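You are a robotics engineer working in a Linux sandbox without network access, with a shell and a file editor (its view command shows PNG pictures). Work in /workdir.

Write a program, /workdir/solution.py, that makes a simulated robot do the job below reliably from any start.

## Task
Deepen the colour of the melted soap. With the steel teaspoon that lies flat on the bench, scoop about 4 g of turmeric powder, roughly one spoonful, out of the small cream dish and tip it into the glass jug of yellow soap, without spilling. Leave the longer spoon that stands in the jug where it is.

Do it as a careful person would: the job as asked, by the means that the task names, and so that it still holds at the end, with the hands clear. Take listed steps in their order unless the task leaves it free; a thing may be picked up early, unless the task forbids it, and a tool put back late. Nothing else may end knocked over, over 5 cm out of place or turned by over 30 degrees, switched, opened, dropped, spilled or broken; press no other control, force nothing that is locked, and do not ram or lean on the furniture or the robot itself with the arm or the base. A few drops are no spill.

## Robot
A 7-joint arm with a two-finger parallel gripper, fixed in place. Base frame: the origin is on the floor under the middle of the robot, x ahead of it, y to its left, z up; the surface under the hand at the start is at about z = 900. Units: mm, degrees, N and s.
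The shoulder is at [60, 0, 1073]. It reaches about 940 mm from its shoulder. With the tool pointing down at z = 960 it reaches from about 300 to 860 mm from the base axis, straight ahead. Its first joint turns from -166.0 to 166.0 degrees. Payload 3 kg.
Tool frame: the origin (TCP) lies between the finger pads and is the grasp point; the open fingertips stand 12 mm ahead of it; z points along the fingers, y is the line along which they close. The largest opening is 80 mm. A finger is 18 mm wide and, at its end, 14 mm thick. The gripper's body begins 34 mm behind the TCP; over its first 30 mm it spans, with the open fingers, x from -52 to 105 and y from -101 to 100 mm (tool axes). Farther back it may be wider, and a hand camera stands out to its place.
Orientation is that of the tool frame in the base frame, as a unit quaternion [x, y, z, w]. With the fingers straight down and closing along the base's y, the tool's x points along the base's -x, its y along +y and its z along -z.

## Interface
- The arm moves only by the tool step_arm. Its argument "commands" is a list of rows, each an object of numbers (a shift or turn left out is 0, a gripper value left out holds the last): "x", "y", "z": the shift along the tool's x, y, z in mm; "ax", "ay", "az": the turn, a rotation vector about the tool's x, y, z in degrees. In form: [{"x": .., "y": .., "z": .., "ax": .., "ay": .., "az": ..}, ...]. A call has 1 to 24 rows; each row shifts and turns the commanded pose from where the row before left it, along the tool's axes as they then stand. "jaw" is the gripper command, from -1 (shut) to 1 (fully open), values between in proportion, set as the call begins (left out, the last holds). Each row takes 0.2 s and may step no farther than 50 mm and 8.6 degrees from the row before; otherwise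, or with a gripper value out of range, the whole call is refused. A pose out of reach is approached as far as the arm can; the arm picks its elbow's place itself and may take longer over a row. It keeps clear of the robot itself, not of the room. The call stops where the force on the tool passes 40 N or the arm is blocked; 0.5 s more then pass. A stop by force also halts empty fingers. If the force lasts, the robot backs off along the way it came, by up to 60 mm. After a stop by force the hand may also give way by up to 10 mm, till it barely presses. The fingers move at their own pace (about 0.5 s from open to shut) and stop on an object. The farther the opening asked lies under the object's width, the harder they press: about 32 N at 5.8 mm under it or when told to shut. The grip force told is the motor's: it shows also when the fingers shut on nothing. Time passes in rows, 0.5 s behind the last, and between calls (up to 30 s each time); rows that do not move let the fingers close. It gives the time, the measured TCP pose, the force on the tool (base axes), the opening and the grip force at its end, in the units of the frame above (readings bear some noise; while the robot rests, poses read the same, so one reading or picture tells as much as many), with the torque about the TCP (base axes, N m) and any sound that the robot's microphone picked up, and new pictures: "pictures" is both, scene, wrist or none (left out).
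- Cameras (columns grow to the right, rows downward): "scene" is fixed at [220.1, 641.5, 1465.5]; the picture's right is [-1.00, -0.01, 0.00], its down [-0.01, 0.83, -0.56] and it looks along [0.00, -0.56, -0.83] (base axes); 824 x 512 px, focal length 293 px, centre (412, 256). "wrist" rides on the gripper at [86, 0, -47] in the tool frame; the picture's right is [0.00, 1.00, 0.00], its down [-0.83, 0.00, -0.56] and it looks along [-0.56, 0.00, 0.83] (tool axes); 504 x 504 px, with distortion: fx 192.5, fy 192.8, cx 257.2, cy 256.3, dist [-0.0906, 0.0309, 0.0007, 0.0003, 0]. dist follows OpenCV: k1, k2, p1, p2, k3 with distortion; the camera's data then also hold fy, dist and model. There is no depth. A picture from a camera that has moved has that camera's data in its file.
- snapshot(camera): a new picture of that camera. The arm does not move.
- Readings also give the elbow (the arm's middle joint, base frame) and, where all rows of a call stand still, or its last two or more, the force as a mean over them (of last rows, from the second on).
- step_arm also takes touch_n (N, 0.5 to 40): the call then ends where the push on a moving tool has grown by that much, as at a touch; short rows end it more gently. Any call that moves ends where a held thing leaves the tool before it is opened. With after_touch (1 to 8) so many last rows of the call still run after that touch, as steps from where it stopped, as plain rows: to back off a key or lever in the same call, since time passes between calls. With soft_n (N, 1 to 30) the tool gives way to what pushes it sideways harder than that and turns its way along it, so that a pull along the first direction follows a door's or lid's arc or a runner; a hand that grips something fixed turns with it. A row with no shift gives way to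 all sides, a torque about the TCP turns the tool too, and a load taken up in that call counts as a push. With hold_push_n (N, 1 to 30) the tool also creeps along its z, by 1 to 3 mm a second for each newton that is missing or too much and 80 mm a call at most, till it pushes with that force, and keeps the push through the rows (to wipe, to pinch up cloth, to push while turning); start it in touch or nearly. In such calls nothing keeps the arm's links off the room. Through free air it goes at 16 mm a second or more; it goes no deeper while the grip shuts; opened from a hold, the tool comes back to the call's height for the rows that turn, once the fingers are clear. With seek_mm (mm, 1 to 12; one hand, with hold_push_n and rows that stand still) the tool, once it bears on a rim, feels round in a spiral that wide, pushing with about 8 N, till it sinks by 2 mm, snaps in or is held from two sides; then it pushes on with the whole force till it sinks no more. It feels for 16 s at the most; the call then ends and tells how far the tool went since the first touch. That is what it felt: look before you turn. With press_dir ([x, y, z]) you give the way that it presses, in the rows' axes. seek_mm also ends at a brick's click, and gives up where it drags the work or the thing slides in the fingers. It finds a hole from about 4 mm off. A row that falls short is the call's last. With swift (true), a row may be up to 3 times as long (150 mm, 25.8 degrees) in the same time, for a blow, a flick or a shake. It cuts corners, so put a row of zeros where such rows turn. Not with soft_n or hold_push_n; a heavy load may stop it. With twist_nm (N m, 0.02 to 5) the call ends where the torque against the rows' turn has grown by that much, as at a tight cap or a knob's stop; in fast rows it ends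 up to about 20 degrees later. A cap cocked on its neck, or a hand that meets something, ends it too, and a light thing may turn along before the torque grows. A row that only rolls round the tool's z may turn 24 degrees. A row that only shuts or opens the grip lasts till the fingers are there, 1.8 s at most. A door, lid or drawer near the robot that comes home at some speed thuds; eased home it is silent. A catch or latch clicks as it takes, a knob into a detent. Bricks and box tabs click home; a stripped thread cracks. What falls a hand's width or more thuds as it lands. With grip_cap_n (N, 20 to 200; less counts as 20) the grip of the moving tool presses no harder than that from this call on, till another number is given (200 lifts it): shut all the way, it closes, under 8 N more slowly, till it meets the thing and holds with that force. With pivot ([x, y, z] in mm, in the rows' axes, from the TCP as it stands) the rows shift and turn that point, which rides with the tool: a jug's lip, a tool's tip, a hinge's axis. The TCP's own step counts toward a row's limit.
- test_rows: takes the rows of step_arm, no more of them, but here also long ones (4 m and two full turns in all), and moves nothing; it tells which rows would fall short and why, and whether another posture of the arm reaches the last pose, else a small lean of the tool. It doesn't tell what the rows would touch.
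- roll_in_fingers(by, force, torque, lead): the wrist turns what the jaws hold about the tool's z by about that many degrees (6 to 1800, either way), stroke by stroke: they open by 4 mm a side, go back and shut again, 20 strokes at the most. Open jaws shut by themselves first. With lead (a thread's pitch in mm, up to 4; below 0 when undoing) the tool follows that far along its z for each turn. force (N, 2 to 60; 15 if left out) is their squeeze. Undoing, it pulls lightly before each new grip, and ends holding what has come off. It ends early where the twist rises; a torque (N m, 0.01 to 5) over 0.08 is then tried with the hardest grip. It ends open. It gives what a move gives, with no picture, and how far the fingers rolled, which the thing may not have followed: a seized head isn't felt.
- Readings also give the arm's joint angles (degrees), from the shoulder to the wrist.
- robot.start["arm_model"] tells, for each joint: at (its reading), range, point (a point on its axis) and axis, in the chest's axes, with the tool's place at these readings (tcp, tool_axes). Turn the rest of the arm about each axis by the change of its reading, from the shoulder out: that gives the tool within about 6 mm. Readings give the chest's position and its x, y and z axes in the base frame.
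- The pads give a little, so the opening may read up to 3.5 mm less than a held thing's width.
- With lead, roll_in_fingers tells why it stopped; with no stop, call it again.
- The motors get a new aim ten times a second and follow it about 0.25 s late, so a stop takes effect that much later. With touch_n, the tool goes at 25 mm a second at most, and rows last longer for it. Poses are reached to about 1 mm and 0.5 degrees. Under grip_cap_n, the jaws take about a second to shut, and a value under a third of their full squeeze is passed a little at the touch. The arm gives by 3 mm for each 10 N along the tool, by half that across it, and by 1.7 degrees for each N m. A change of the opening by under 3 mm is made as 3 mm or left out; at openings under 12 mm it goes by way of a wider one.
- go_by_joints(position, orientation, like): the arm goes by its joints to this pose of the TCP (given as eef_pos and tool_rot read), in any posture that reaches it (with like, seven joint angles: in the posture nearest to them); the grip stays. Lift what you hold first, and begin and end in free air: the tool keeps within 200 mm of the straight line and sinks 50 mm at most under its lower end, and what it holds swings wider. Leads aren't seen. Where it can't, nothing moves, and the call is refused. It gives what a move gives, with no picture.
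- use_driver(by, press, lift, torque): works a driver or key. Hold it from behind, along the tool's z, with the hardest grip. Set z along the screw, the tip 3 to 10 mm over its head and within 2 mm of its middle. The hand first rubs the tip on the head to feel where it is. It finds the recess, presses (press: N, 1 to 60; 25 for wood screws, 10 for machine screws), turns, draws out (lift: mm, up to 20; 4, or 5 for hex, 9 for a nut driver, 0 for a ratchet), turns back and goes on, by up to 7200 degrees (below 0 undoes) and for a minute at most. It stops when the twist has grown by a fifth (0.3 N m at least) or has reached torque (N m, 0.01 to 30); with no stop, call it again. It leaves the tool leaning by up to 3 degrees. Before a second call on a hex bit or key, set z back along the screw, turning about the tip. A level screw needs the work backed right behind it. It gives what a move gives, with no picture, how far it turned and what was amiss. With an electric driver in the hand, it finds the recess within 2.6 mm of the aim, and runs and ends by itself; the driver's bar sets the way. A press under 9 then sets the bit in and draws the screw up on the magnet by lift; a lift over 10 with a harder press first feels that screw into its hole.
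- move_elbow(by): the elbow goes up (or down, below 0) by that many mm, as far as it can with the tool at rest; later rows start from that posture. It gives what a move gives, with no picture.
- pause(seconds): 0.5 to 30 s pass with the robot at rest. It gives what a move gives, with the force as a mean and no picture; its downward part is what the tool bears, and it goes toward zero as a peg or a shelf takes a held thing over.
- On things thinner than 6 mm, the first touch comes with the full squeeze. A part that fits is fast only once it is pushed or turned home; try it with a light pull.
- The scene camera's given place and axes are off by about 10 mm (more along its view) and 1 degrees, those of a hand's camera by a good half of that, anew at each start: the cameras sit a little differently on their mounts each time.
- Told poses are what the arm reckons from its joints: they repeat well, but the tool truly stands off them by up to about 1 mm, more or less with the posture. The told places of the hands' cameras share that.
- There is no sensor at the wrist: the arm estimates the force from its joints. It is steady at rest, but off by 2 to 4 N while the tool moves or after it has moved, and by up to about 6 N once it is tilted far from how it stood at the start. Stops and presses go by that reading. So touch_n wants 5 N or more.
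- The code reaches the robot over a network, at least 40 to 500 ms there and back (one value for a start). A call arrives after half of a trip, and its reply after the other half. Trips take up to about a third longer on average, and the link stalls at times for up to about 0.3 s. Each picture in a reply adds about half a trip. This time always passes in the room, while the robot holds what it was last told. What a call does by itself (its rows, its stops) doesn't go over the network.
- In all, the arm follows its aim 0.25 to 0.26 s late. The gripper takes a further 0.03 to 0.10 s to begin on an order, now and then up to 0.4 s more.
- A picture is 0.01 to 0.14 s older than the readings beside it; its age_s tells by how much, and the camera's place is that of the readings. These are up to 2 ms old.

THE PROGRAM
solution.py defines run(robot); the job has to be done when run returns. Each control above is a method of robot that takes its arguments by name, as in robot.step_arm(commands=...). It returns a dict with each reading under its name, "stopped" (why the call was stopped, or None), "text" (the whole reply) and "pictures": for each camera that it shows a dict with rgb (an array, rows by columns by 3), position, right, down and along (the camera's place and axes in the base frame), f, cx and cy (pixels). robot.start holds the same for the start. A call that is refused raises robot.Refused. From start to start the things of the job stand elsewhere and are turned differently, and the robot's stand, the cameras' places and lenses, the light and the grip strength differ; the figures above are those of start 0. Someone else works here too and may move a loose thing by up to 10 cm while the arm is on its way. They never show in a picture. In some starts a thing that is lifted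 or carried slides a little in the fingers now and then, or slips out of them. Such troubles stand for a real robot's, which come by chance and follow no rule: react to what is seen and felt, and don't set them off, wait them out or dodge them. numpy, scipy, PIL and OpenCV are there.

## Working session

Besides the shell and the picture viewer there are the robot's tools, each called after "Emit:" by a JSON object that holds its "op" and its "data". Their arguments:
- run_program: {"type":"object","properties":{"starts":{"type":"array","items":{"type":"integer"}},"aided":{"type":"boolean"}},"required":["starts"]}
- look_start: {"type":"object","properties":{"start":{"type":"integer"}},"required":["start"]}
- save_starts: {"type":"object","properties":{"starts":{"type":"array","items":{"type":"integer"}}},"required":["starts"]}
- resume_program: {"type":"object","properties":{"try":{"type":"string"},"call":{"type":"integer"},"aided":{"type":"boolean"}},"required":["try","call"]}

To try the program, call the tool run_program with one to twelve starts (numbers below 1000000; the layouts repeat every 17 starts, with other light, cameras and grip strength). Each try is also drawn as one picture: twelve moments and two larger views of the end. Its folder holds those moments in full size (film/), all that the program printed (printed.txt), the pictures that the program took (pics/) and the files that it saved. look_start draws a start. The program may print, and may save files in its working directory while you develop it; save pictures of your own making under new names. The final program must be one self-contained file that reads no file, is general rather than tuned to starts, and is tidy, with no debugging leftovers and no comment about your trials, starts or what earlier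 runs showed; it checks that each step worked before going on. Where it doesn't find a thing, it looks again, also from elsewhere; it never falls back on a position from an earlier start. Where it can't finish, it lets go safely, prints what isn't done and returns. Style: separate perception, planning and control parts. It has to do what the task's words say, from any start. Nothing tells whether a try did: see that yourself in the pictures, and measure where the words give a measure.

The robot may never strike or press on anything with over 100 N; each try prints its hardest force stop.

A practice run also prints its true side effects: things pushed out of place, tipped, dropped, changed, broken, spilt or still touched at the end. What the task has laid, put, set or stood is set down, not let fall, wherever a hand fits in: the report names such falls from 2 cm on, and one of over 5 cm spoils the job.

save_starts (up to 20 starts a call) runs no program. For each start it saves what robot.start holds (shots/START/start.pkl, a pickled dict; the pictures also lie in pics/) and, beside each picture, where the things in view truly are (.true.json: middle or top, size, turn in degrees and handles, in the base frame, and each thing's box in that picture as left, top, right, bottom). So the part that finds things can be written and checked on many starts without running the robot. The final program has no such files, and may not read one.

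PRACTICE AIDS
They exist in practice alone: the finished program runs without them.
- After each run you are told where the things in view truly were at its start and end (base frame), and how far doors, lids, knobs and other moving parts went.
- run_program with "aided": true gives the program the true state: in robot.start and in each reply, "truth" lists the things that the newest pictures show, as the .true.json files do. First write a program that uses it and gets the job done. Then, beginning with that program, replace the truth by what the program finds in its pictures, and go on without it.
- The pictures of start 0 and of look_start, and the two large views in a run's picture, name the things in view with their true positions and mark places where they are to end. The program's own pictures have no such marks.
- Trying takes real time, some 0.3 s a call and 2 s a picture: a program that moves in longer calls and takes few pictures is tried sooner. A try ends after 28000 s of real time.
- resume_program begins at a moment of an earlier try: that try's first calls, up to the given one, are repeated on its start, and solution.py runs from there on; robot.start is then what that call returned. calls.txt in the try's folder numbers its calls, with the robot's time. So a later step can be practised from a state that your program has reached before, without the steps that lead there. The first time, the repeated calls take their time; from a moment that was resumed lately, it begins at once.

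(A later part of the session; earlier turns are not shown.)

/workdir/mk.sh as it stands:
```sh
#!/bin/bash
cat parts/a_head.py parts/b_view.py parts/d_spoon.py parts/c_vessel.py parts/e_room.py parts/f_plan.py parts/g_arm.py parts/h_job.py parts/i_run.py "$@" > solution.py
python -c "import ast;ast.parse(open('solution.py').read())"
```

```bash
cd /workdir && ./mk.sh && md5sum solution.py && wc -l solution.py && ls runs | tail -30 && cat e14.py
```

```text
c9769027faf8ed5eccded4468ad3d928  solution.py
1449 solution.py
041_start1021
041_start1034
042_start1021
043_start1021
044_start1021
045_start1034
046_start1054
046_start1055
046_start1056
046_start1059
046_start1062
046_start1068
047_start1068
048_start1068
049_start252
049_start257
049_start260
050_start1071
050_start1072
050_start1073
050_start1074
050_start1075
050_start1076
050_start1079
050_start1082
050_start1084
050_start1085
051_start1082
052_start1082
053_start1082

def run(robot):
    job = Job(robot); arm = job.arm
    start = arm.aim
    goal = survey_pose(60, 500, 100)
    def test(name, poses):
        t = robot.test_rows(commands=arm._commands(poses))['text']
        L(name, t.replace('would fall short: ', '').replace('another posture of the arm reaches the last pose', 'ap')[:130])
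    for shift in ((30, 0, 0), (-60, 0, 0), (0, 100, 0), (0, -60, 0), (0, 0, -100), (100, 100, 0), (100, 200, 0), (0, 250, 0)):
        a = pose(shift) @ start
        test(f'shift {shift}', [a, pose((200, 0, 0)) @ a])
    for up in (100, 200, 300, 380):
        for dy in (0, 100):
            a = pose((0, dy, up)) @ start
            test(f'up {up} {dy}', [a, pose((150, 0, 0)) @ a, pose((300, 0, 0)) @ a, goal])
    for az in (-90, -45, 45, 90):
        a = start @ pose(rotation=turn(az))
        test(f'roll {az}', [a, pose((150, 0, 0)) @ a])
    for axis in ((1, 0), (-1, 0), (0, 1), (0, -1)):
        for ang in (40, 80):
            R = Rotation.from_rotvec(np.array([*axis, 0]) * ang, degrees=True).as_matrix()
            a = start @ pose((0, 0, -210)) @ pose(rotation=R) @ pose((0, 0, 210))
            test(f'tilt {axis} {ang}', [a, pose((150, 0, 0)) @ a, pose((300, 0, 0)) @ a])
    for target in (pose((200, 0, 0)) @ start, pose((100, 100, 200)) @ start, pose((300, 0, 300)) @ start, goal):
        try:
            r = robot.go_by_joints(position=target[:3, 3].tolist(), orientation=Rotation.from_matrix(target[:3, :3]).as_quat().tolist()); L(r['text']); break
        except robot.Refused as e: L('refused', e)
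```

```bash
cd /workdir && cat parts/a_head* parts/b_view* parts/d_spoon*
```

```text
"""Scoop a spoonful of turmeric from the small dish into the jug of soap.

Units are mm and degrees, poses are 4 x 4 matrices in the robot's base frame.
"""
from contextlib import suppress
from dataclasses import dataclass
from itertools import islice, product, takewhile
from typing import NamedTuple

import cv2
import numpy as np
from numpy.linalg import inv, norm
from scipy import ndimage
from scipy.interpolate import PchipInterpolator
from scipy.optimize import least_squares
from scipy.spatial.transform import Rotation

BENCH_Z = 900.0
SHOULDER = np.array([60.0, 0.0, 1073.0])


class GiveUp(Exception):
    """The job cannot be carried on."""


class Dropped(Exception):
    """The teaspoon is no longer between the fingers."""


class BadHold(Exception):
    """The teaspoon has slid too far in the fingers to work with."""


# ---------------------------------------------------------------- geometry

def pose(position=(0, 0, 0), rotation=np.eye(3)):
    matrix = np.eye(4)
    matrix[:3, :3], matrix[:3, 3] = rotation, position
    return matrix


def turn(heading=0.0, pitch=0.0, roll=0.0):
    """Rotation of a frame whose x points along heading and dips by pitch."""
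    return Rotation.from_euler("ZYX", [heading, pitch, roll], degrees=True).as_matrix()


def hand_turn(heading, lean=0.0, roll=0.0):
    """Fingers down, camera towards heading, the hand leaning back from it."""
    return turn(heading, 0, roll) @ turn(0, -lean, 180)


def raised(matrix, height):
    return pose((0, 0, height)) @ matrix


def transform(matrix, points):
    return np.asarray(points) @ matrix[:3, :3].T + matrix[:3, 3]


def rotation_vector(rotation):
    return Rotation.from_matrix(rotation).as_rotvec(degrees=True)


def angle_between(a, b):
    return norm(rotation_vector(a[:3, :3].T @ b[:3, :3]))


def distance(a, b):
    return norm(a[:3, 3] - b[:3, 3])


def wrap(angle):
    return (angle + 180.0) % 360.0 - 180.0


def direction(heading):
    return np.array([np.cos(np.radians(heading)), np.sin(np.radians(heading))])


def bearing(vector):
    return np.degrees(np.arctan2(vector[1], vector[0]))


def azimuth(point):
    """Direction in which a point lies as seen from the shoulder."""
    return bearing(np.asarray(point)[:2] - SHOULDER[:2])


def hand_heading(hand):
    """Where the camera side of the hand points, read off its y axis so that it holds at any lean."""
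    return bearing(hand[:3, 1]) + 90


def blend(a, b, share):
    swing = Rotation.from_rotvec(share * rotation_vector(a[:3, :3].T @ b[:3, :3]), degrees=True)
    return pose(a[:3, 3] + share * (b[:3, 3] - a[:3, 3]), a[:3, :3] @ swing.as_matrix())


def on_bench(xy, height=0.0):
    return np.array([xy[0], xy[1], BENCH_Z + height])


# -------------------------------------------------------------- perception

STEEL_GAP = 0.17


class View:
    """A picture of the hand camera, split into colour measures that ignore shade.

    warmth is red over blue and tint is green over both, each taken relative to
    the wood of the bench, so that the camera's colour cast drops out. colour is
    1 on wood and 0 on steel, however dark or bright its reflections are.
    """
    FINGER_ROW = 296
    HAND_ROW = 392

    def __init__(self, picture, hand, mount):
        self.hand, self.mount = hand, mount
        axes = np.column_stack([picture[key] for key in ("right", "down", "along")])
        self.told = pose(picture["position"], Rotation.from_matrix(axes).as_matrix())
        self.focal = np.array([picture["f"], picture.get("fy", picture["f"])])
        self.centre = np.array([picture["cx"], picture["cy"]])
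        self.distortion = np.array(picture.get("dist", np.zeros(5)), float)
        self.rgb = cv2.GaussianBlur(np.asarray(picture["rgb"], np.float32), (0, 0), 0.6)
        red, green, blue = np.moveaxis(np.log(self.rgb + 8), -1, 0)
        warmth, tint = red - blue, green - (red + blue) / 2
        bright = green > np.percentile(green, 60) - 0.35
        woody = bright & (np.abs(warmth - mount.wood_warmth(warmth[:self.FINGER_ROW][bright[:self.FINGER_ROW]])) < 0.08)
        if woody.sum() < 500:
            woody = bright
        self.warmth = warmth - np.median(warmth[woody])
        self.tint = tint - np.median(tint[woody])
        self.light = green - np.median(green[woody])
        self.glare = ndimage.binary_opening((self.rgb[..., 0] > 250) & (self.rgb[..., 2] < 243), iterations=2)
        paled = self.glare & (self.warmth < 0)
        self.warmth[paled] = self.tint[paled] = 0
        self.colour = np.exp(self.light) * (1 - np.exp(-self.warmth - STEEL_GAP)) / (1 - np.exp(-STEEL_GAP))
        self.wood = ((np.abs(smooth(self.warmth, 1) - 0.06) < 0.14)
                     & (np.abs(smooth(self.tint - 0.15 * self.warmth, 1.5)) < 0.03)
                     & (np.abs(self.light + 0.15) < 0.5))

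    @property
    def camera(self):
        return self.told @ self.mount.correction

    def project(self, points):
        """Pixels of base-frame points; those out of the lens's field go far off."""
        local = transform(inv(self.camera), points)
        depth = np.maximum(local[..., 2], 1e-3)
        x, y = local[..., 0] / depth, local[..., 1] / depth
        outside = x * x + y * y > 4
        x, y = np.where(outside, 9, x), np.where(outside, 9, y)
        k1, k2, p1, p2, k3 = self.distortion
        r2 = np.minimum(x * x + y * y, 4)
        gain = 1 + r2 * (k1 + r2 * (k2 + r2 * k3))
        bent = np.stack([x * gain + 2 * p1 * x * y + p2 * (r2 + 2 * x * x),
                         y * gain + 2 * p2 * x * y + p1 * (r2 + 2 * y * y)], -1)
        return bent * self.focal + self.centre

    def cast(self, pixels, height):
        """Where the rays of pixels meet the level plane that high over the bench."""
        lens = np.array([[self.focal[0], 0, self.centre[0]], [0, self.focal[1], self.centre[1]], [0, 0, 1]])
        flat = cv2.undistortPointsIter(np.asarray(pixels, float).reshape(-1, 1, 2), lens, self.distortion,
                                       None, None, (cv2.TERM_CRITERIA_COUNT, 15, 0))[:, 0]
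        camera = self.camera
        rays = np.column_stack([flat, np.ones(len(flat))]) @ camera[:3, :3].T
        drop = BENCH_Z + height - camera[2, 3]
        return camera[:2, 3] + rays[:, :2] * (drop / np.minimum(rays[:, 2:], -0.05))

    def shows(self, points, last_row=HAND_ROW, margin=3):
        column, row = np.moveaxis(self.project(points), -1, 0)
        return (column > margin) & (column < self.rgb.shape[1] - margin) & (row > margin) & (row < last_row)


def smooth(image, sigma):
    return cv2.GaussianBlur(np.asarray(image, np.float32), (0, 0), sigma)


def sample(image, pixels, outside=0.0):
    """Image values at fractional pixels."""
    return ndimage.map_coordinates(np.asarray(image, np.float32), [pixels[..., 1], pixels[..., 0]],
                                   order=1, cval=outside)


class BenchGrid:
    """Square cells over the part of the bench that the arm can reach."""
    LOW, HIGH = np.array([-500.0, -700.0]), np.array([1100.0, 1100.0])

    def __init__(self, cell, low=LOW, high=HIGH):
        self.cell, self.low = cell, np.asarray(low, float)
        self.x, self.y = np.meshgrid(np.arange(low[0], high[0], cell), np.arange(low[1], high[1], cell))

    def points(self, height=0.0):
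        return np.stack([self.x, self.y, np.full_like(self.x, BENCH_Z + height)], -1)

    def cells(self, xy):
        return (np.asarray(xy)[..., :2] - self.low) / self.cell

    def from_above(self, view, images, height=0.0, last_row=View.HAND_ROW):
        """Images of a view as if seen straight from above, zero where it shows nothing."""
        pixels = view.project(self.points(height)).astype(np.float32)
        return [cv2.remap(np.asarray(image[:last_row], np.float32), pixels, None, cv2.INTER_LINEAR)
                for image in images]


class CameraMount:
    """How the hand camera truly sits, found by making the wood grain agree between views."""
    PRIOR = np.array([6.0, 6.0, 6.0, 0.015, 0.015, 0.015])
    WARMTHS = np.arange(-0.6, 1.0, 0.01)
    SCALES = ((5.0, 8.0, 5), (4.0, 4.0, 4), (2.0, 2.0, 3))

    def __init__(self):
        self.offset = np.zeros(6)
        self.agreement = 0.0
        self.tally = np.zeros(len(self.WARMTHS) - 1)

    def wood_warmth(self, pixels):
        """Of the colours that fill much of the pictures so far, the wood is the warmest."""
        self.tally += np.histogram(pixels, self.WARMTHS)[0]
        density = ndimage.gaussian_filter1d(self.tally, 3, mode="constant")
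        peaks = (density == ndimage.maximum_filter1d(density, 5)) & (density > 0.35 * density.max())
        return self.WARMTHS[:-1][peaks][-1] + 0.015

    @property
    def correction(self):
        return pose(self.offset[:3], Rotation.from_rotvec(self.offset[3:]).as_matrix())

    def calibrate(self, views, first_scale=0):
        spots = np.array([view.camera[:2, 3] for view in views])
        for cell, blur, rounds in self.SCALES[first_scale:]:
            grid = BenchGrid(cell, spots.min(0) - 280, spots.max(0) + 280)
            for _ in range(rounds):
                self._improve(views, grid, blur / cell)

    def _improve(self, views, grid, blur):
        grain, weight = map(np.array, zip(*[self._grain(view, grid, blur) for view in views]))
        shared = weight.sum(0) >= 2
        if shared.sum() < 200:
            return
        points, weight = grid.points()[shared], weight[:, shared]
        slopes = np.array([self._slopes(view, image, grid.cell, shared, points)
                           for view, image in zip(views, grain)])
        grain = grain[:, shared]
        share = weight / weight.sum(0)
        misfit = grain - (share * grain).sum(0)
        slopes = slopes - (share[..., None] * slopes).sum(0)
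        spread = 1.48 * np.median(np.abs(misfit[weight > 0]))
        trust = weight / (1 + (misfit / (2 * spread)) ** 2) / (spread * 4 * blur) ** 2
        normal = np.einsum("vp,vpi,vpj->ij", trust, slopes, slopes, optimize=True)
        pull = np.einsum("vp,vpi,vp->i", trust, slopes, misfit, optimize=True)
        self.offset = self.offset - np.linalg.solve(normal + np.diag(self.PRIOR ** -2),
                                                    pull + self.offset * self.PRIOR ** -2)
        self.agreement = 1 - (weight * misfit ** 2 / (1 - share + 1e-6)).sum() / (weight * grain ** 2).sum()

    @staticmethod
    def _grain(view, grid, blur):
        """Band-passed warmth of the bare wood, and where it is valid."""
        bare = ndimage.binary_erosion(view.wood & ~view.glare, iterations=3)
        warmth, valid = grid.from_above(view, [view.warmth, bare], last_row=View.FINGER_ROW)
        valid = (valid > 0.99) & (np.hypot(grid.x - view.camera[0, 3], grid.y - view.camera[1, 3])
                                  < 1.4 * (view.camera[2, 3] - BENCH_Z))
        fine, wide = [smooth(warmth * valid, s) / np.maximum(smooth(valid, s), 1e-3) for s in (blur, 3 * blur)]
        return fine - wide, (smooth(valid, 2 * blur) > 0.93).astype(np.float32)

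    @staticmethod
    def _slopes(view, grain, cell, shared, points):
        """Change of the grain at each bench point for a small shift and turn of the camera."""
        camera = view.camera
        ray = points - camera[:3, 3]
        along_y, along_x = [slope[shared] for slope in np.gradient(grain, cell)]
        rise = -(along_x * ray[:, 0] + along_y * ray[:, 1]) / ray[:, 2]
        push = -np.column_stack([along_x, along_y, rise])
        return np.hstack([push @ camera[:3, :3], np.cross(ray, push) @ camera[:3, :3]])


class Teaspoon:
    """Shape of the teaspoon lying flat: origin on the bench under its middle, x towards the bowl."""
    # Along its length: x, half width, height of the edge.
    EDGE = np.array([
        (-69.5, 2.0, 2.0), (-66.3, 4.4, 1.8), (-59.5, 4.6, 1.5), (-49.5, 4.4, 1.7), (-34.5, 4.0, 3.7),
        (-20.0, 3.2, 7.0), (0.0, 2.3, 10.9), (15.0, 2.0, 12.9), (21.7, 2.3, 12.9), (26.7, 5.9, 12.4),
        (31.6, 10.3, 11.0), (37.6, 13.1, 9.8), (45.5, 14.4, 9.3), (54.4, 12.9, 9.5), (61.3, 10.3, 9.9),
        (66.3, 7.2, 10.3), (69.5, 3.2, 10.6)])
    TIP = np.array([70.0, 0.0, 10.0])
    BOWL = np.array([49.0, 0.0, 11.0])

    @classmethod
    def edge(cls, x, side):
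        """Points of the upper face at x; side runs from -1 on the right edge to 1 on the left."""
        width, height = PchipInterpolator(cls.EDGE[:, 0], cls.EDGE[:, 1:])(x).T
        return np.stack(np.broadcast_arrays(x, side * width, height), -1)

    @classmethod
    def outline(cls, face_down=False):
        """Evenly spaced points once round the edge; face down, the bowl looks narrower as its sides mirror the wood."""
        x = np.linspace(cls.EDGE[0, 0], cls.EDGE[-1, 0], 280)
        side = np.interp(x, (21, 25, 38, 50, 69), (1, 0.65, 0.76, 0.81, 0.6)) if face_down else np.ones_like(x)
        ring = np.vstack([cls.edge(x, -side), cls.edge(x, side)[::-1], cls.edge(x[:1], -1)])
        run = np.append(0, np.cumsum(norm(np.diff(ring, axis=0), axis=1)))
        return np.column_stack([np.interp(np.linspace(0, run[-1], 160, endpoint=False), run, axis) for axis in ring.T])


# Ways in which the teaspoon comes to rest: roll, dip and lift.
FLAT, FACE_DOWN, IN_DISH = (0.0, 0.0, 0.0), (180.0, 3.5, -1.5), (0.0, 13.0, 25.0)


class Lying(NamedTuple):
    """Where and how the teaspoon lies."""
    x: float = 0.0
    y: float = 0.0
    heading: float = 0.0
    roll: float = 0.0
    dip: float = 0.0
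    lift: float = 0.0

    @property
    def xy(self):
        return np.array(self[:2])

    @property
    def pose(self):
        return pose(on_bench(self.xy, 8 + self.lift), turn(self.heading, self.dip, self.roll)) @ pose((0, 0, -8))

    @property
    def level(self):
        return self._replace(roll=0.0)

    @property
    def face_down(self):
        return abs(self.roll) > 90

    @property
    def in_dish(self):
        return self.lift > 10

    def is_near(self, other, shift, angle):
        return (norm(self.xy - other.xy) < shift and abs(wrap(self.heading - other.heading)) < angle
                and (self.face_down, self.in_dish) == (other.face_down, other.in_dish))


def outward_normals(ring):
    """Normals of a closed line, whichever way round it runs."""
    tangent = np.roll(ring, -1, 0) - np.roll(ring, 1, 0)
    normals = tangent[:, 1::-1] * [1, -1] / (norm(tangent[:, :2], axis=1, keepdims=True) + 1e-9)
    return normals * np.sign((ring[:, :2] * tangent[:, 1::-1] * [1, -1]).sum())


def spot_spoons(view, dish=None):
    """Rough (score, x, y, heading) of the best matches of a steel spoon shape with bare wood around it.

    Given the dish's centre, it looks for a spoon whose bowl lies in the dish, by the handle alone.
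    """
    reach = 1.7 * (view.camera[2, 3] - BENCH_Z) + 80
    grid = BenchGrid(2.0, view.camera[:2, 3] - reach, view.camera[:2, 3] + reach)
    bare = view.wood.astype(np.float32)
    shade = smooth(view.light * bare, 6) / np.maximum(smooth(bare, 6), 1e-3)
    odd = np.maximum(-view.warmth / 0.12, (np.abs(view.light - shade) - 0.1) / 0.35)
    steel, bare = grid.from_above(view, [np.clip(odd, 0, 1) * (view.warmth < 0.1), bare], 8 if dish is None else 39)
    outline = Teaspoon.outline()
    handle, halo = Teaspoon.edge(np.linspace(-64, 22, 20), 0), (outline[:, :2] + 8 * outward_normals(outline))[::3]
    if dish is None:
        parts = [handle, np.vstack([Teaspoon.edge(np.linspace(33, 64, 6), side) for side in (-0.6, 0, 0.6)]), halo]
        blobs = smooth(steel, 3) * np.minimum(smooth(bare, 16), 0.5)
        peaks = np.argwhere((blobs == cv2.dilate(blobs, np.ones((9, 9)))) & (blobs > 0.1))
        peaks = peaks[np.argsort(-blobs[tuple(peaks.T)])[:60], ::-1].astype(float)
    else:
        parts = [handle[:4], handle[4:12], halo[halo[:, 0] < -18]]
        peaks = grid.cells(dish) + np.mgrid[-9:10:3, -9:10:3].reshape(2, -1).T
    parts = [(part[:, :2] - Teaspoon.BOWL[:2]) / grid.cell for part in parts]

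    def rate(bowls, headings):
        turns = np.array([turn(heading)[:2, :2] for heading in headings])
        rear, front, around = [bowls[:, None, None] + np.einsum("hij,pj->hpi", turns, part) for part in parts]
        scores = (np.sqrt(sample(steel, rear).mean(-1) * sample(steel, front).mean(-1))
                  * sample(bare, around).mean(-1) ** 2)
        return scores.max(1), headings[scores.argmax(1)]

    if not len(peaks):
        return []
    shifts = np.mgrid[-3:4, -3:4].reshape(2, -1).T
    scores, headings = rate(peaks, np.arange(0, 360, 2))
    matches = []
    for index in np.argsort(-scores)[:8]:
        near, turned = rate(peaks[index] + shifts, headings[index] + np.arange(-10, 10.5))
        pick = near.argmax()
        bowl = grid.low + (peaks[index] + shifts[pick]) * grid.cell
        matches.append((near[pick], *(bowl - Teaspoon.BOWL[0] * direction(turned[pick])), turned[pick]))
    return sorted((match for match in matches if match[0] > 0.5), reverse=True)[:4]


def measure_edges(view, points, reach):
    """For a spoon outline: pixels of the nearest steel edges, their normals and their clarity."""
    pixels = view.project(points)
    normals = outward_normals(pixels)
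    steps = np.arange(-reach - 2, reach + 2.01, 0.25)
    profile = sample(np.minimum(view.colour, 6), pixels[:, None] + steps[:, None] * normals[:, None])
    rise = ndimage.gaussian_filter1d(profile, 2.5, axis=1, order=1, mode="nearest") * 4
    best = (rise * np.exp(-0.5 * (steps / reach) ** 2))[:, 4:-4].argmax(1) + 4
    before, peak, after = [rise[np.arange(len(rise)), best + k] for k in (-1, 0, 1)]
    shift = steps[best] + 0.125 * np.clip((after - before) / np.maximum(2 * peak - before - after, 1e-6), -2, 2)
    return pixels + shift[:, None] * normals, normals, np.clip(peak / 0.2, 0, 1) * view.shows(points)


def fit_outline(views, outline, used, place, start, spread, reaches=(6, 4, 2.5, 2)):
    """Fit the values of place(view, values), the spoon's pose, so that the used points of its outline lie on edges.

    Returns the values and the share of those points that a clear edge confirms.
    """
    values = np.array(start, float)
    for reach in reaches:
        edges = [measure_edges(view, transform(place(view, values), outline), reach) for view in views]

        def gaps(trial):
            return np.array([((view.project(transform(place(view, trial), outline)) - pixels) * normals).sum(1)
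                             for view, (pixels, normals, _) in zip(views, edges)])[:, used]

        clarity = np.array([edge[2] for edge in edges])[:, used]
        values = least_squares(lambda trial: np.append(gaps(trial) * clarity, (trial - start) / spread),
                               values, loss="cauchy", f_scale=reach / 4, x_scale=spread).x
    return values, ((np.abs(gaps(values)) < 1.2) & (clarity > 0.4)).mean()


def find_spoon(views, dish=None):
    """How the teaspoon lies on the bench or, given the dish's centre, in the dish; from the best view, or None."""
    best, best_rating = None, 0.52
    for view in views:
        for (score, *place), rest in product(spot_spoons(view, dish), [FLAT, FACE_DOWN] if dish is None else [IN_DISH]):
            if score > best_rating:
                lying, confirmed = refine_spoon([view], Lying(*place, *rest))
                if score * confirmed > best_rating and abs(lying.roll - rest[0]) < 35:
                    best, best_rating = lying, score * confirmed
    return best


def refine_spoon(views, lying):
    """Fit the spoon as far as its way of resting leaves it free; in the dish only the handle counts."""
    outline = Teaspoon.outline(lying.face_down)
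    spread = np.array([10, 10, 10, 1 if lying.face_down or lying.in_dish else 15, 1.5 if lying.in_dish else 0.01, 0.01])
    values, confirmed = fit_outline(views, outline, outline[:, 0] < (-10 if lying.in_dish else 70),
                                    lambda view, values: Lying(*values).pose, lying, spread)
    return Lying(*values), confirmed


def slid(hold, values):
    """A hold after the spoon has shifted along its own axes and turned about the grip."""
    grip = Teaspoon.edge(np.clip(inv(hold)[:1, 3], -60, 20), 0)[0]
    return hold @ pose(grip + values[:3], turn(*values[3:])) @ pose(-grip)


def measure_hold(view, hold):
    """Pose of the held spoon in the tool frame, and the share of its outline that confirms it."""
    outline, spread = Teaspoon.outline(), np.array([6.0, 0.7, 1.0, 1.5, 6.0, 8.0])
    best = (None, -1.0)
    for slide, dip in [(0, 0)] + [(s, d) for s in (0, -7, 7, -14, 14) for d in (0, -10, 10, 22) if s or d]:
        guess = slid(hold, np.array([slide, 0, 0, 0, dip, 0.0]))
        values, confirmed = fit_outline([view], outline, outline[:, 0] > -5,
                                        lambda view, values: view.hand @ slid(guess, values),
                                        np.zeros(6), spread, (10, 6, 4, 2.5, 2))
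        if confirmed > best[1]:
            best = (slid(guess, values), confirmed)
        if confirmed > 0.8:
            break
    return best


def follow_slide(view, hold):
    """The hold, brought up to date if the spoon has clearly slid; this works against any background."""
    outline = Teaspoon.outline()
    slides = np.mgrid[-8:4.1:0.5, -2:10.1:0.5].reshape(2, -1).T
    holds = [slid(hold, np.array([along, 0, 0, 0, dip, 0])) for along, dip in slides]
    pixels = view.project([transform(view.hand @ trial, outline) for trial in holds])
    across = 1.2 * np.array([outward_normals(ring) for ring in pixels])
    steps = [sample(channel, pixels + across) - sample(channel, pixels - across)
             for channel in np.moveaxis(np.log(view.rgb + 20), -1, 0)]
    contrast = np.minimum(norm(steps, axis=0), 0.35)[:, outline[:, 0] > 5].mean(1)
    along, dip = slides[contrast.argmax()]
    return holds[contrast.argmax()] if contrast.max() > 0.27 and (dip >= 2 or along <= -2.5) else hold


def spoon_silhouette(view, spoon, grow=0.0):
    outline = Teaspoon.outline()
    outline[:, :2] += grow * outward_normals(outline)
    mask = np.zeros(view.wood.shape, np.uint8)
    cv2.fillPoly(mask, [view.project(transform(spoon, outline)).round().astype(np.int32)], 1)
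    return mask > 0


def powder_share(view, hold):
    """Share of the held spoon's bowl that is covered with turmeric."""
    x = np.linspace(30, 66, 19)
    points = np.vstack([Teaspoon.edge(x, side) for side in np.linspace(-0.85, 0.85, 11)])
    areas = np.tile(Teaspoon.edge(x, 1)[:, 1], 11)
    return np.average(sample(powder_mask(view), view.project(transform(view.hand @ hold, points))), weights=areas)
```

```bash
cd /workdir && cat parts/c_vessel* parts/e_room* parts/f_plan*
```

```text
@dataclass(frozen=True)
class Vessel:
    """A round vessel: its contents show where their disc lies within the rim."""
    name: str
    level: float
    fill_radius: float
    height: float
    mouth_radius: float
    outer_radius: float
    contents: callable


def powder_mask(view):
    return view.warmth > 0.55


def soap_mask(view):
    pale_yellow = (smooth(view.tint, 0.8) > 0.055) & (view.warmth > 0.1) & (view.light > -0.6)
    return pale_yellow & ~ndimage.binary_dilation(view.warmth > 0.7, iterations=3)


DISH = Vessel("dish of turmeric", 21.2, 33.0, 32.0, 37.0, 41.0, powder_mask)
JUG = Vessel("jug of soap", 33.5, 66.2, 108.0, 74.0, 80.0, soap_mask)


@dataclass
class Sighting:
    centre: np.ndarray
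    misfit: float
    coverage: float

    @property
    def quality(self):
        return self.coverage / (0.5 + self.misfit)


def convex_outline(blob, view):
    """Pixels round the convex hull of a blob, without those that the frame or the hand cuts off."""
    contour = np.vstack(cv2.findContours(blob.astype(np.uint8), cv2.RETR_EXTERNAL, cv2.CHAIN_APPROX_NONE)[0])
    hull = cv2.convexHull(contour)
    pixels = contour[:, 0].astype(float)
    pixels = pixels[[cv2.pointPolygonTest(hull, tuple(pixel), True) < 1.2 for pixel in pixels]]
    outward = pixels - pixels.mean(0)
    pixels += 0.5 * outward / (norm(outward, axis=1, keepdims=True) + 1e-6)
    return pixels[(pixels.min(1) > 2) & (pixels[:, 0] < view.rgb.shape[1] - 3) & (pixels[:, 1] < View.HAND_ROW - 3)]


def fit_vessel(view, vessel, blob, hidden, most_misfit):
    """Place a vessel so that its contents would have the outline of the blob."""
    outline = convex_outline(blob, view)
    outline = outline[sample(ndimage.binary_dilation(hidden, iterations=3), outline) == 0]
    if len(outline) < 25:
        return None
    low, high = view.cast(outline, vessel.level), view.cast(outline, vessel.height)
    if not 0.8 < np.ptp(low, axis=0).max() / vessel.fill_radius < 2.8:
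        return None

    def gaps(centre):
        return np.maximum(norm(low - centre, axis=1) - vessel.fill_radius,
                          norm(high - centre, axis=1) - vessel.mouth_radius)

    fit = least_squares(gaps, (low.mean(0) + high.mean(0)) / 2, loss="cauchy")
    ring = np.array([direction(angle) for angle in range(0, 360, 15)])
    inside = np.concatenate([fit.x + ring * vessel.fill_radius * share for share in (0.3, 0.6, 0.85)])
    pixels = view.project([on_bench(xy, vessel.level) for xy in inside])
    open_to_view = norm(view.cast(pixels, vessel.height) - fit.x, axis=1) < vessel.mouth_radius - 2
    coverage = (sample(blob | hidden, pixels) * open_to_view).mean()
    filled = coverage / max(open_to_view.mean(), 1e-3)
    misfit = np.percentile(np.abs(fit.fun), 70) * 40 / vessel.mouth_radius
    return Sighting(fit.x, misfit, coverage) if filled > 0.6 and coverage > 0.25 and misfit < most_misfit else None


def sight_vessel(view, vessel, hold=None):
    """The most convincing appearance of a vessel in one view, looking past a held spoon, or None."""
    hidden = np.zeros(view.wood.shape, bool) if hold is None else spoon_silhouette(view, view.hand @ hold, 2)
    mask = ndimage.binary_opening(vessel.contents(view)) & ~hidden
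    mask[View.HAND_ROW:] = hidden[View.FINGER_ROW:] = False
    sightings = []
    for bridge in (1, 9):
        labels, _ = ndimage.label(ndimage.binary_dilation(mask | hidden, iterations=bridge))
        sizes = np.bincount(labels[mask], minlength=1)
        sightings += [fit_vessel(view, vessel, mask & (labels == label), hidden, 1.6 if hold is None else 3.5)
                      for label in np.flatnonzero(sizes > 120)]
    return max(filter(None, sightings), key=lambda sighting: sighting.quality, default=None)


def find_vessel(views, vessel, hold=None):
    """Centre of a vessel from the view that shows it best, or None."""
    sightings = list(filter(None, (sight_vessel(view, vessel, hold) for view in views)))
    return max(sightings, key=lambda sighting: sighting.quality).centre if sightings else None


def find_stirrer(views, jug):
    """Bearing from the jug's centre of the long spoon that leans on its rim."""
    bearings = np.arange(0, 360, 3)
    along = np.linspace(0, 1, 16)[:, None]
    scores = np.zeros(len(bearings))
    for view in views:
        for index, angle in enumerate(bearings):
            line = on_bench(jug + 15 * direction(angle), 45) + along * np.append(55 * direction(angle), 62)
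            side = np.append(9 * direction(angle + 90), 0)
            seen = view.shows(line)
            for image in (view.light, view.warmth):
                middle, left, right = [sample(image, view.project(line + k * side)) for k in (0, 1, -1)]
                scores[index] += np.minimum(np.minimum(abs(middle - left), abs(middle - right)), 0.3)[seen].sum()
    return bearings[ndimage.gaussian_filter1d(scores, 1, mode="wrap").argmax()]


class HeightMap:
    """How high things may stand on the bench: space is free where a view saw bare wood through it."""
    LEVELS = np.arange(0, 286, 15)

    def __init__(self, views):
        self.grid = BenchGrid(10.0)
        self.top = np.full(self.grid.x.shape, 300.0)
        self.bench = np.zeros(self.grid.x.shape, bool)
        woods = [ndimage.binary_opening(view.wood, iterations=3) for view in views]
        for view, wood in zip(views, woods):
            self.bench |= self.grid.from_above(view, [wood])[0] > 0.99
        self.room = ndimage.distance_transform_edt(ndimage.binary_closing(self.bench, iterations=2), self.grid.cell)
        floor = self._floor_in_front()
        self.top[floor] = 0
        for view, wood in zip(views, woods):
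            for level in self.LEVELS[self.LEVELS < view.camera[2, 3] - BENCH_Z - 30]:
                self._carve(view, wood, floor, level)

    def _floor_in_front(self):
        """Cells between the robot and the bench."""
        labels, _ = ndimage.label(ndimage.binary_opening(self.bench, iterations=2))
        cells = np.argwhere(labels == np.bincount(labels.ravel(), minlength=2)[1:].argmax() + 1)[:, ::-1]
        shoulder = self.grid.cells(SHOULDER)[None]
        hulls = [np.zeros(self.top.shape, np.uint8) for _ in range(2)]
        for hull, points in zip(hulls, (cells, np.vstack([cells, shoulder]))):
            if len(cells):
                cv2.fillConvexPoly(hull, cv2.convexHull(points.astype(np.int32)), 1)
        return ndimage.binary_dilation(ndimage.binary_opening(hulls[1] > hulls[0]), iterations=3)

    def _carve(self, view, wood, floor, level):
        eye, points = view.camera[:3, 3], self.grid.points(level)
        behind = eye + (points - eye) * (eye[2] - BENCH_Z) / (eye[2] - BENCH_Z - level)
        free = self.grid.from_above(view, [wood], level)[0] > 0.99
        free |= view.shows(points) & (sample(floor, self.grid.cells(behind)) > 0.99)
        self.top[free] = np.minimum(self.top[free], level)

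    def room_at(self, points):
        """How far the bare bench reaches round each point."""
        return sample(self.room, self.grid.cells(points))

    def tops_at(self, points, centre, radius):
        """Heights under the points, grown by a safety margin, with the thing at centre left out."""
        top = self.top * (np.hypot(self.grid.x - centre[0], self.grid.y - centre[1]) > radius)
        return sample(ndimage.maximum_filter(top, 3), self.grid.cells(points), 300.0)

# ---------------------------------------------------------------- planning

GRIP_AT = -22.0
GRIP_LEANS = (12.0, -8.0, 30.0)
GRIP_OPENING, WIDEST_OPENING = 24.0, 80.0
FINGERTIP_GAP = 1.3
LOW_HEIGHT = 45.0
SAFE_HEIGHT = 170.0
# Degrees by which a carried spoon may droop in the fingers and still pass over things.
SAG = 12.0
EASY_TWISTS = (75.0, 375.0)
# The wrist's middle, from the TCP: mm back along the tool's z and aside from it.
WRIST_BACK, WRIST_ASIDE = 210.0, 88.0
# Distances of the wrist from the shoulder: to aim for, to plan with and to stop at.
# At 719 mm the elbow is straight, and past that it does not bend again by itself.
EASY_SPAN, PLANNED_SPAN, MOST_SPAN = 706.0, 712.0, 716.0
BOWS = (0, -50, 50, -100, 100, -150, 150, -200)

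# Ways of the spoon's tip: mm ahead of the vessel's aim point, mm over the bench, degrees of dip.
DISH_HOVER = (15, 75, 0)
DISH_ENTRY = [(-8, 58, 38), (-18, 38, 55)]
STROKE = [(-18, 38, 55), (-14, 23, 54), (-7, 13.2, 48), (2, 10.7, 40), (13, 11.2, 29), (23, 15.2, 19),
          (28, 22, 11), (28, 32, 3), (25, 45, -5)]
LOAD_CHECK = (22, 60, -6)
TIP_BACK = [LOAD_CHECK, (5, 55, 25), (-8, 44, 55), (-12, 44, 82)]
JUG_HOVER = (15, 156, -6)
POUR = [JUG_HOVER, (5, 128, 18), (-5, 108, 42), (-12, 108, 62), (-15, 114, 78), (-15, 120, 88)]
POUR_OFFSET = 27.0
# Way of the TCP that turns a spoon held by its end: it swings under the hand, then its tip
# drags on the bench and pivots it in the fingers till it lies face up.
END_GRIP, END_LEAN = (-57.0, 0.0, 16.0), 35.0
TURN_OVER = [(-57, 90, -END_LEAN), (-70, 130, 10), (-80, 138, 45), (-82, 133, 65), (-80, 123, 65),
             (-45, 112, 56), (-10, 90, 45), (25, 58, 29), (45, 32, 16), (57, 16, 6)]
# With a full spoon: mm and degrees a row.
GENTLE_PACES = (28, 5)


def box_points(x, y, z, spacing=16.0):
    """Points on the faces of a box."""
    axes = [np.linspace(low, high, int(np.ceil((high - low) / spacing)) + 1) for low, high in (x, y, z)]
    points = np.stack(np.meshgrid(*axes), -1).reshape(-1, 3)
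    return points[((points == points.min(0)) | (points == points.max(0))).any(1)]


def fingertip_points(opening):
    return box_points((-9, 9), (-opening / 2 - 14, opening / 2 + 14), (0, 12))


def hand_points(opening):
    """Surface of the fingers, the body, the camera and the wrist, in the tool frame."""
    return np.vstack([fingertip_points(opening),
                      box_points((-11, 11), (-opening / 2 - 26, opening / 2 + 26), (-34, -18)),
                      box_points((-45, 35), (-101, 101), (-100, -34), 22),
                      box_points((35, 105), (-30, 30), (-90, -34), 20),
                      box_points((-60, 60), (-60, 60), (-300, -100), 40)])


def body_with_spoon(hold):
    return np.vstack([hand_points(8), transform(hold, Teaspoon.outline()[::8] * [1, 1, 0])])


class Scene:
    """What is known of the bench, and how near a motion comes to it."""

    def __init__(self, dish, jug, stirrer, heights):
        self.dish, self.jug, self.stirrer, self.heights = dish, jug, stirrer, heights

    def posts(self, with_dish=True):
        """(centre, radius, height) of the jug, the long spoon in it and the dish."""
        return [(self.jug, JUG.outer_radius + 6, JUG.height + 2),
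                (self.jug + 78 * direction(self.stirrer), 22, JUG.height + 23),
                (self.dish, DISH.outer_radius, DISH.height)][:2 + with_dish]

    def clearance(self, hands, body, with_dish=True):
        """Least distance of the body's points from the posts."""
        points = np.vstack([transform(hand, body) for hand in hands])
        return min(np.maximum(norm(points[:, :2] - centre, axis=1) - radius, points[:, 2] - BENCH_Z - height).min()
                   for centre, radius, height in self.posts(with_dish))

    def intrusion(self, hands, body, ignore):
        """Mean depth of the body's points in space that was not seen to be free, at its worst pose."""
        points = np.array([transform(hand, body) for hand in hands])
        return np.maximum(BENCH_Z + self.heights.tops_at(points, *ignore) - points[..., 2], 0).mean(1).max()

    def skimming(self, hands, body):
        """The poses of a swing, brought as low as its lower end wherever the body then passes over everything."""
        points = np.array([transform(hand, body) for hand in hands])
        tops = self.heights.tops_at(points, self.dish, 70)
        for centre, radius, height in self.posts():
            tops = np.maximum(tops, (height + 10) * (norm(points[..., :2] - centre, axis=-1) < radius + 15))
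        places = np.array([hand[:3, 3] for hand in hands])
        heights = places[:, 2] - BENCH_Z
        needed = np.clip(heights + (BENCH_Z + tops + 5 - points[..., 2]).max(1), LOW_HEIGHT, SAFE_HEIGHT)
        needed = ndimage.uniform_filter1d(ndimage.maximum_filter1d(needed, 5), 3)
        for end in (0, -1):
            slope = heights[end] - norm(places[:, :2] - places[end, :2], axis=1)
            needed = np.maximum(needed, np.maximum(slope, heights.min()))
        return [drawn_in(raised(hand, lift)) for hand, lift in zip(hands, needed - heights)]

    def carrying_risk(self, hands, hold):
        """Grows with the length of a carry, its height and its nearness to the bench's edge and to things."""
        places = np.array([(hand @ hold)[:3, 3] for hand in hands])
        risks = 30 + places[:, 2] - BENCH_Z + 2 * np.maximum(80 - self.heights.room_at(places), 0)
        return norm(np.diff(places, axis=0), axis=1) @ risks[1:] / 100 + 10 * strain(hands)


def twist_of(hand):
    """Turn of the hand against the arm, within the range that the wrist can do."""
    return (hand_heading(hand) - azimuth(hand[:3, 3]) - 45) % 360 + 45


def strain(hands):
    """How far the poses push the arm towards the ends of its reach."""
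    wrists = np.array([transform(hand, (0, 0, -WRIST_BACK)) for hand in hands]) - SHOULDER
    return max(norm(wrists, axis=1).max() - 740, 0) + max(300 - norm(wrists[:, :2], axis=1).min(), 0)


def span(hand):
    """How far the wrist has to be from the shoulder, at the least."""
    x, y, z = transform(inv(hand), SHOULDER)
    return np.hypot(np.hypot(x, y) - WRIST_ASIDE, z + WRIST_BACK)


def drawn_in(hand, most=EASY_SPAN):
    """The pose, shifted towards the shoulder as far as the arm's reach needs."""
    inwards = -np.append(direction(azimuth(hand[:3, 3])), 0)
    while (excess := span(hand) - most) > 0:
        hand = pose((excess + 0.5) * inwards) @ hand
    return hand


def swing(start, goal, twists, bow=0.0):
    """Poses round the shoulder from start to goal, bowed outwards, while the wrist turns between the twists."""
    ends = []
    for hand, twist in zip((start, goal), twists):
        offset = hand[:3, 3] - SHOULDER
        ends.append(np.array([azimuth(hand[:3, 3]), norm(offset[:2]), offset[2], twist]))
    tilts = [pose(rotation=turn(-hand_heading(hand)) @ hand[:3, :3]) for hand in (start, goal)]
    poses = []
    for share in np.linspace(0, 1, 21):
        angle, radius, height, twist = ends[0] + share * (ends[1] - ends[0])
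        position = SHOULDER + np.append((radius + bow * np.sin(np.pi * share)) * direction(angle), height)
        poses.append(drawn_in(pose(position, turn(angle + twist)) @ blend(*tilts, share)))
    return poses


def crossings(start, goal, twists, scene, hold):
    """Swings from over the start to over the goal: low and over bare bench with the spoon, else above everything."""
    if hold is None:
        ends = [raised(hand, max(BENCH_Z + SAFE_HEIGHT - hand[2, 3], 0)) for hand in (start, goal)]
        return [swing(*ends, twists, bow) for bow in BOWS]
    sagging = body_with_spoon(drooped(hold, SAG))
    swings = [scene.skimming(swing(start, goal, twists, bow), sagging) for bow in BOWS]
    return sorted(swings, key=lambda hands: scene.carrying_risk([start] + hands + [goal], hold))


def routes(start, start_twist, goal, scene, hold):
    """Ways up, across and down, the best first.

    Near the ends of the wrist's range the arm cannot rise far, so the hand
    does that part of its turn on the way up or down, where there is room for it.
    """
    body = hand_points(GRIP_OPENING) if hold is None else body_with_spoon(hold)
    for goal_twist in twist_of(goal) + np.array([0, 360, -360]):
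        twists = (start_twist, goal_twist)
        if 10 < goal_twist < 440:
            for chosen in dict.fromkeys([tuple(np.clip(twists, *EASY_TWISTS)), twists]):
                for across in crossings(start, goal, chosen, scene, hold):
                    legs = [blend(*leg, share) for leg in ((start, across[0]), (across[-1], goal))
                            for share in (0.25, 0.5, 0.75)]
                    if chosen == twists or scene is None or scene.clearance(legs, body) > 5:
                        yield across + [goal]


def survey_pose(angle, radius, twist, height=300.0):
    return pose(on_bench(SHOULDER[:2] + radius * direction(angle), height), hand_turn(angle + twist, 15))


def grasp_pose(lying, lean=GRIP_LEANS[0]):
    """Fingers astride the handle with their tips just clear of the bench, the camera over the bowl."""
    if lying.face_down:
        return Lying(*lying[:3]).pose @ pose(END_GRIP, hand_turn(0, END_LEAN))
    hand = pose((GRIP_AT - 7 * np.sin(np.radians(lean)), 0, 0), hand_turn(0, lean))
    gap = -2.0 if lying.in_dish else FINGERTIP_GAP
    return lying.level.pose @ raised(hand, gap - transform(hand, fingertip_points(0))[:, 2].min())


def slide_of(hold):
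    """Shift along the handle, droop and roll of the spoon against the way it is gripped."""
    change = inv(grasp_pose(Lying()) @ hold) @ Lying().pose
    _, dip, roll = Rotation.from_matrix(change[:3, :3]).as_euler("ZYX", degrees=True)
    return -np.array([change[0, 3], dip, roll])


def drooped(hold, angle):
    return slid(hold, np.array([0, 0, 0, 0, angle, 0]))


def hold_is_usable(hold):
    """Whether the spoon sits near enough to the way it was gripped for the hand to clear the vessels."""
    return np.abs(slide_of(hold)).max() < 12


def press_pose(lying):
    """Shut fingertips on the flat end of the handle."""
    return lying.level.pose @ pose((-57, 0, 12), hand_turn(0))


def stroke_way(deeper):
    return [(ahead, height - deeper * (height < 20), dip) for ahead, height, dip in STROKE]


def smooth_way(way, count):
    way = np.array(way, float)
    run = np.append(0, np.cumsum(norm(np.diff(way, axis=0) * [1, 1, 0.7], axis=1)))
    return PchipInterpolator(run, way)(np.linspace(0, run[-1], count + 1))[1:]


@dataclass
class SpoonWork:
    """Hand poses that lead the held spoon's tip along a way at an aim point."""
    aim: np.ndarray
    heading: float
    hold: np.ndarray

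    def at(self, ahead, height, dip):
        tip = pose(on_bench(self.aim + ahead * direction(self.heading), height), turn(self.heading, dip))
        return tip @ pose(-Teaspoon.TIP) @ inv(self.hold)

    def along(self, way):
        return [self.at(*station) for station in way]


def clear_way(way, hold, vessel):
    """A way of the tip, raised wherever the hand would not clear the vessel's rim."""
    hands = SpoonWork(np.zeros(2), 0.0, hold).along(way)
    lows = [transform(hand, hand_points(8))[:, 2].min() - BENCH_Z for hand in hands]
    return [(ahead, height + max(vessel.height + 11 - low, 0), dip) for (ahead, height, dip), low in zip(way, lows)]


def rank_works(scene, aims, hold, way, ignore, extra_cost):
    """Ways to work at one of the aim points that keep the hand off the jug, the best first."""
    body, ranked = hand_points(8), []
    for aim, twist in product(aims, range(75, 376, 10)):
        work = SpoonWork(aim, azimuth(aim) + twist, hold)
        hands = work.along(way)
        gap = scene.clearance(hands, body, with_dish=False)
        cost = extra_cost(work, gap) + 0.3 * strain(hands) + 0.05 * abs(twist - 275)
        if gap > 5 and np.isfinite(cost):
            ranked.append((cost + 3 * scene.intrusion(hands, body, ignore), work))
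    return [work for _, work in sorted(ranked, key=lambda entry: entry[0])]


def scoop_options(scene, hold):
    return rank_works(scene, [scene.dish], hold, [DISH_HOVER] + STROKE[::2], (scene.dish, 1.7 * DISH.outer_radius),
                      lambda work, gap: max(35 - gap, 0))


def pour_aim(scene):
    return scene.jug - POUR_OFFSET * direction(scene.stirrer)


def pour_options(scene, hold):
    """Headings for tipping, by preference across the long spoon's direction."""
    return rank_works(scene, [pour_aim(scene)], hold, clear_way(POUR, hold, JUG), (scene.jug, 1.7 * JUG.outer_radius),
                      lambda work, gap: 10 * max(direction(work.heading) @ direction(scene.stirrer), 0))


def shifts_around(radii):
    return [np.zeros(2)] + [radius * direction(angle) for radius in radii for angle in range(10, 360, 45)]


def turn_over_options(scene, lying):
    """Stretches of bare bench to turn the spoon over on, such that it can be taken again afterwards."""
    def cost(work, gap):
        track = work.aim + np.linspace(-115, 75, 12)[:, None] * direction(work.heading)
        if (scene.heights.room_at(track).min() < 25 or scene.clearance(work.along(TURN_OVER), hand_points(8)) < 15
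                or twist_of(grasp_pose(Lying(*work.aim, work.heading + 180))) % 360 < EASY_TWISTS[0]):
            return np.inf
        return 0.02 * norm(work.aim - lying.xy)

    tip_at_tcp = inv(pose(Teaspoon.TIP, hand_turn(0)))
    return rank_works(scene, lying.xy + shifts_around((50, 100, 160)), tip_at_tcp, TURN_OVER, (lying.xy, 0), cost)


def lay_down_poses(place, hold):
    """Hand poses over and at a place; the hand stands as it did to grip, so the bench levels a drooping spoon."""
    rest = pose((*-slide_of(hold)[0] * direction(place.heading), 0.3)) @ grasp_pose(place)
    return raised(rest, BENCH_Z + 30 - transform(rest, body_with_spoon(hold))[:, 2].min()), rest


def free_places(scene, home, hold, for_good):
    """Places for the spoon near its home that leave room for the hand, the nearest and easiest first.

    A place that is not for good only serves to take the spoon anew, so there it may be turned further.
    """
    def cost(place):
        grasp = grasp_pose(place)
        awkward = abs(twist_of(grasp) - np.clip(twist_of(grasp), 65, 370))
        stretch = strain([grasp]) if place.x != home.x else 0
        return norm(np.subtract(place, home)) + awkward * (2 if for_good else 5) + 3 * stretch

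    body = np.vstack([body_with_spoon(hold), hand_points(GRIP_OPENING)])
    turns = (0, -15, 15) if for_good else (0, -15, 15, -45, 45)
    places = [Lying(*home.xy + shift, home.heading + angle)
              for shift, angle in product(shifts_around((15, 30, 42, 70, 100)), turns)]
    for place in sorted(places, key=cost):
        bare = place == home or scene.heights.room_at(transform(place.pose, Teaspoon.outline()[::8])).min() > 9
        if bare and scene.clearance(lay_down_poses(place, hold), body) > 1:
            yield place


def bare_spot(scene, near):
    """Shift that brings a point over roomy bare bench, by preference a short one towards the robot."""
    shifts = np.array(shifts_around((80, 160, 240)))
    room = np.minimum(scene.heights.room_at(near + shifts), 90)
    return shifts[np.argmax(room - 0.05 * (norm(shifts, axis=1) + norm(near + shifts - SHOULDER[:2], axis=1)))]
```

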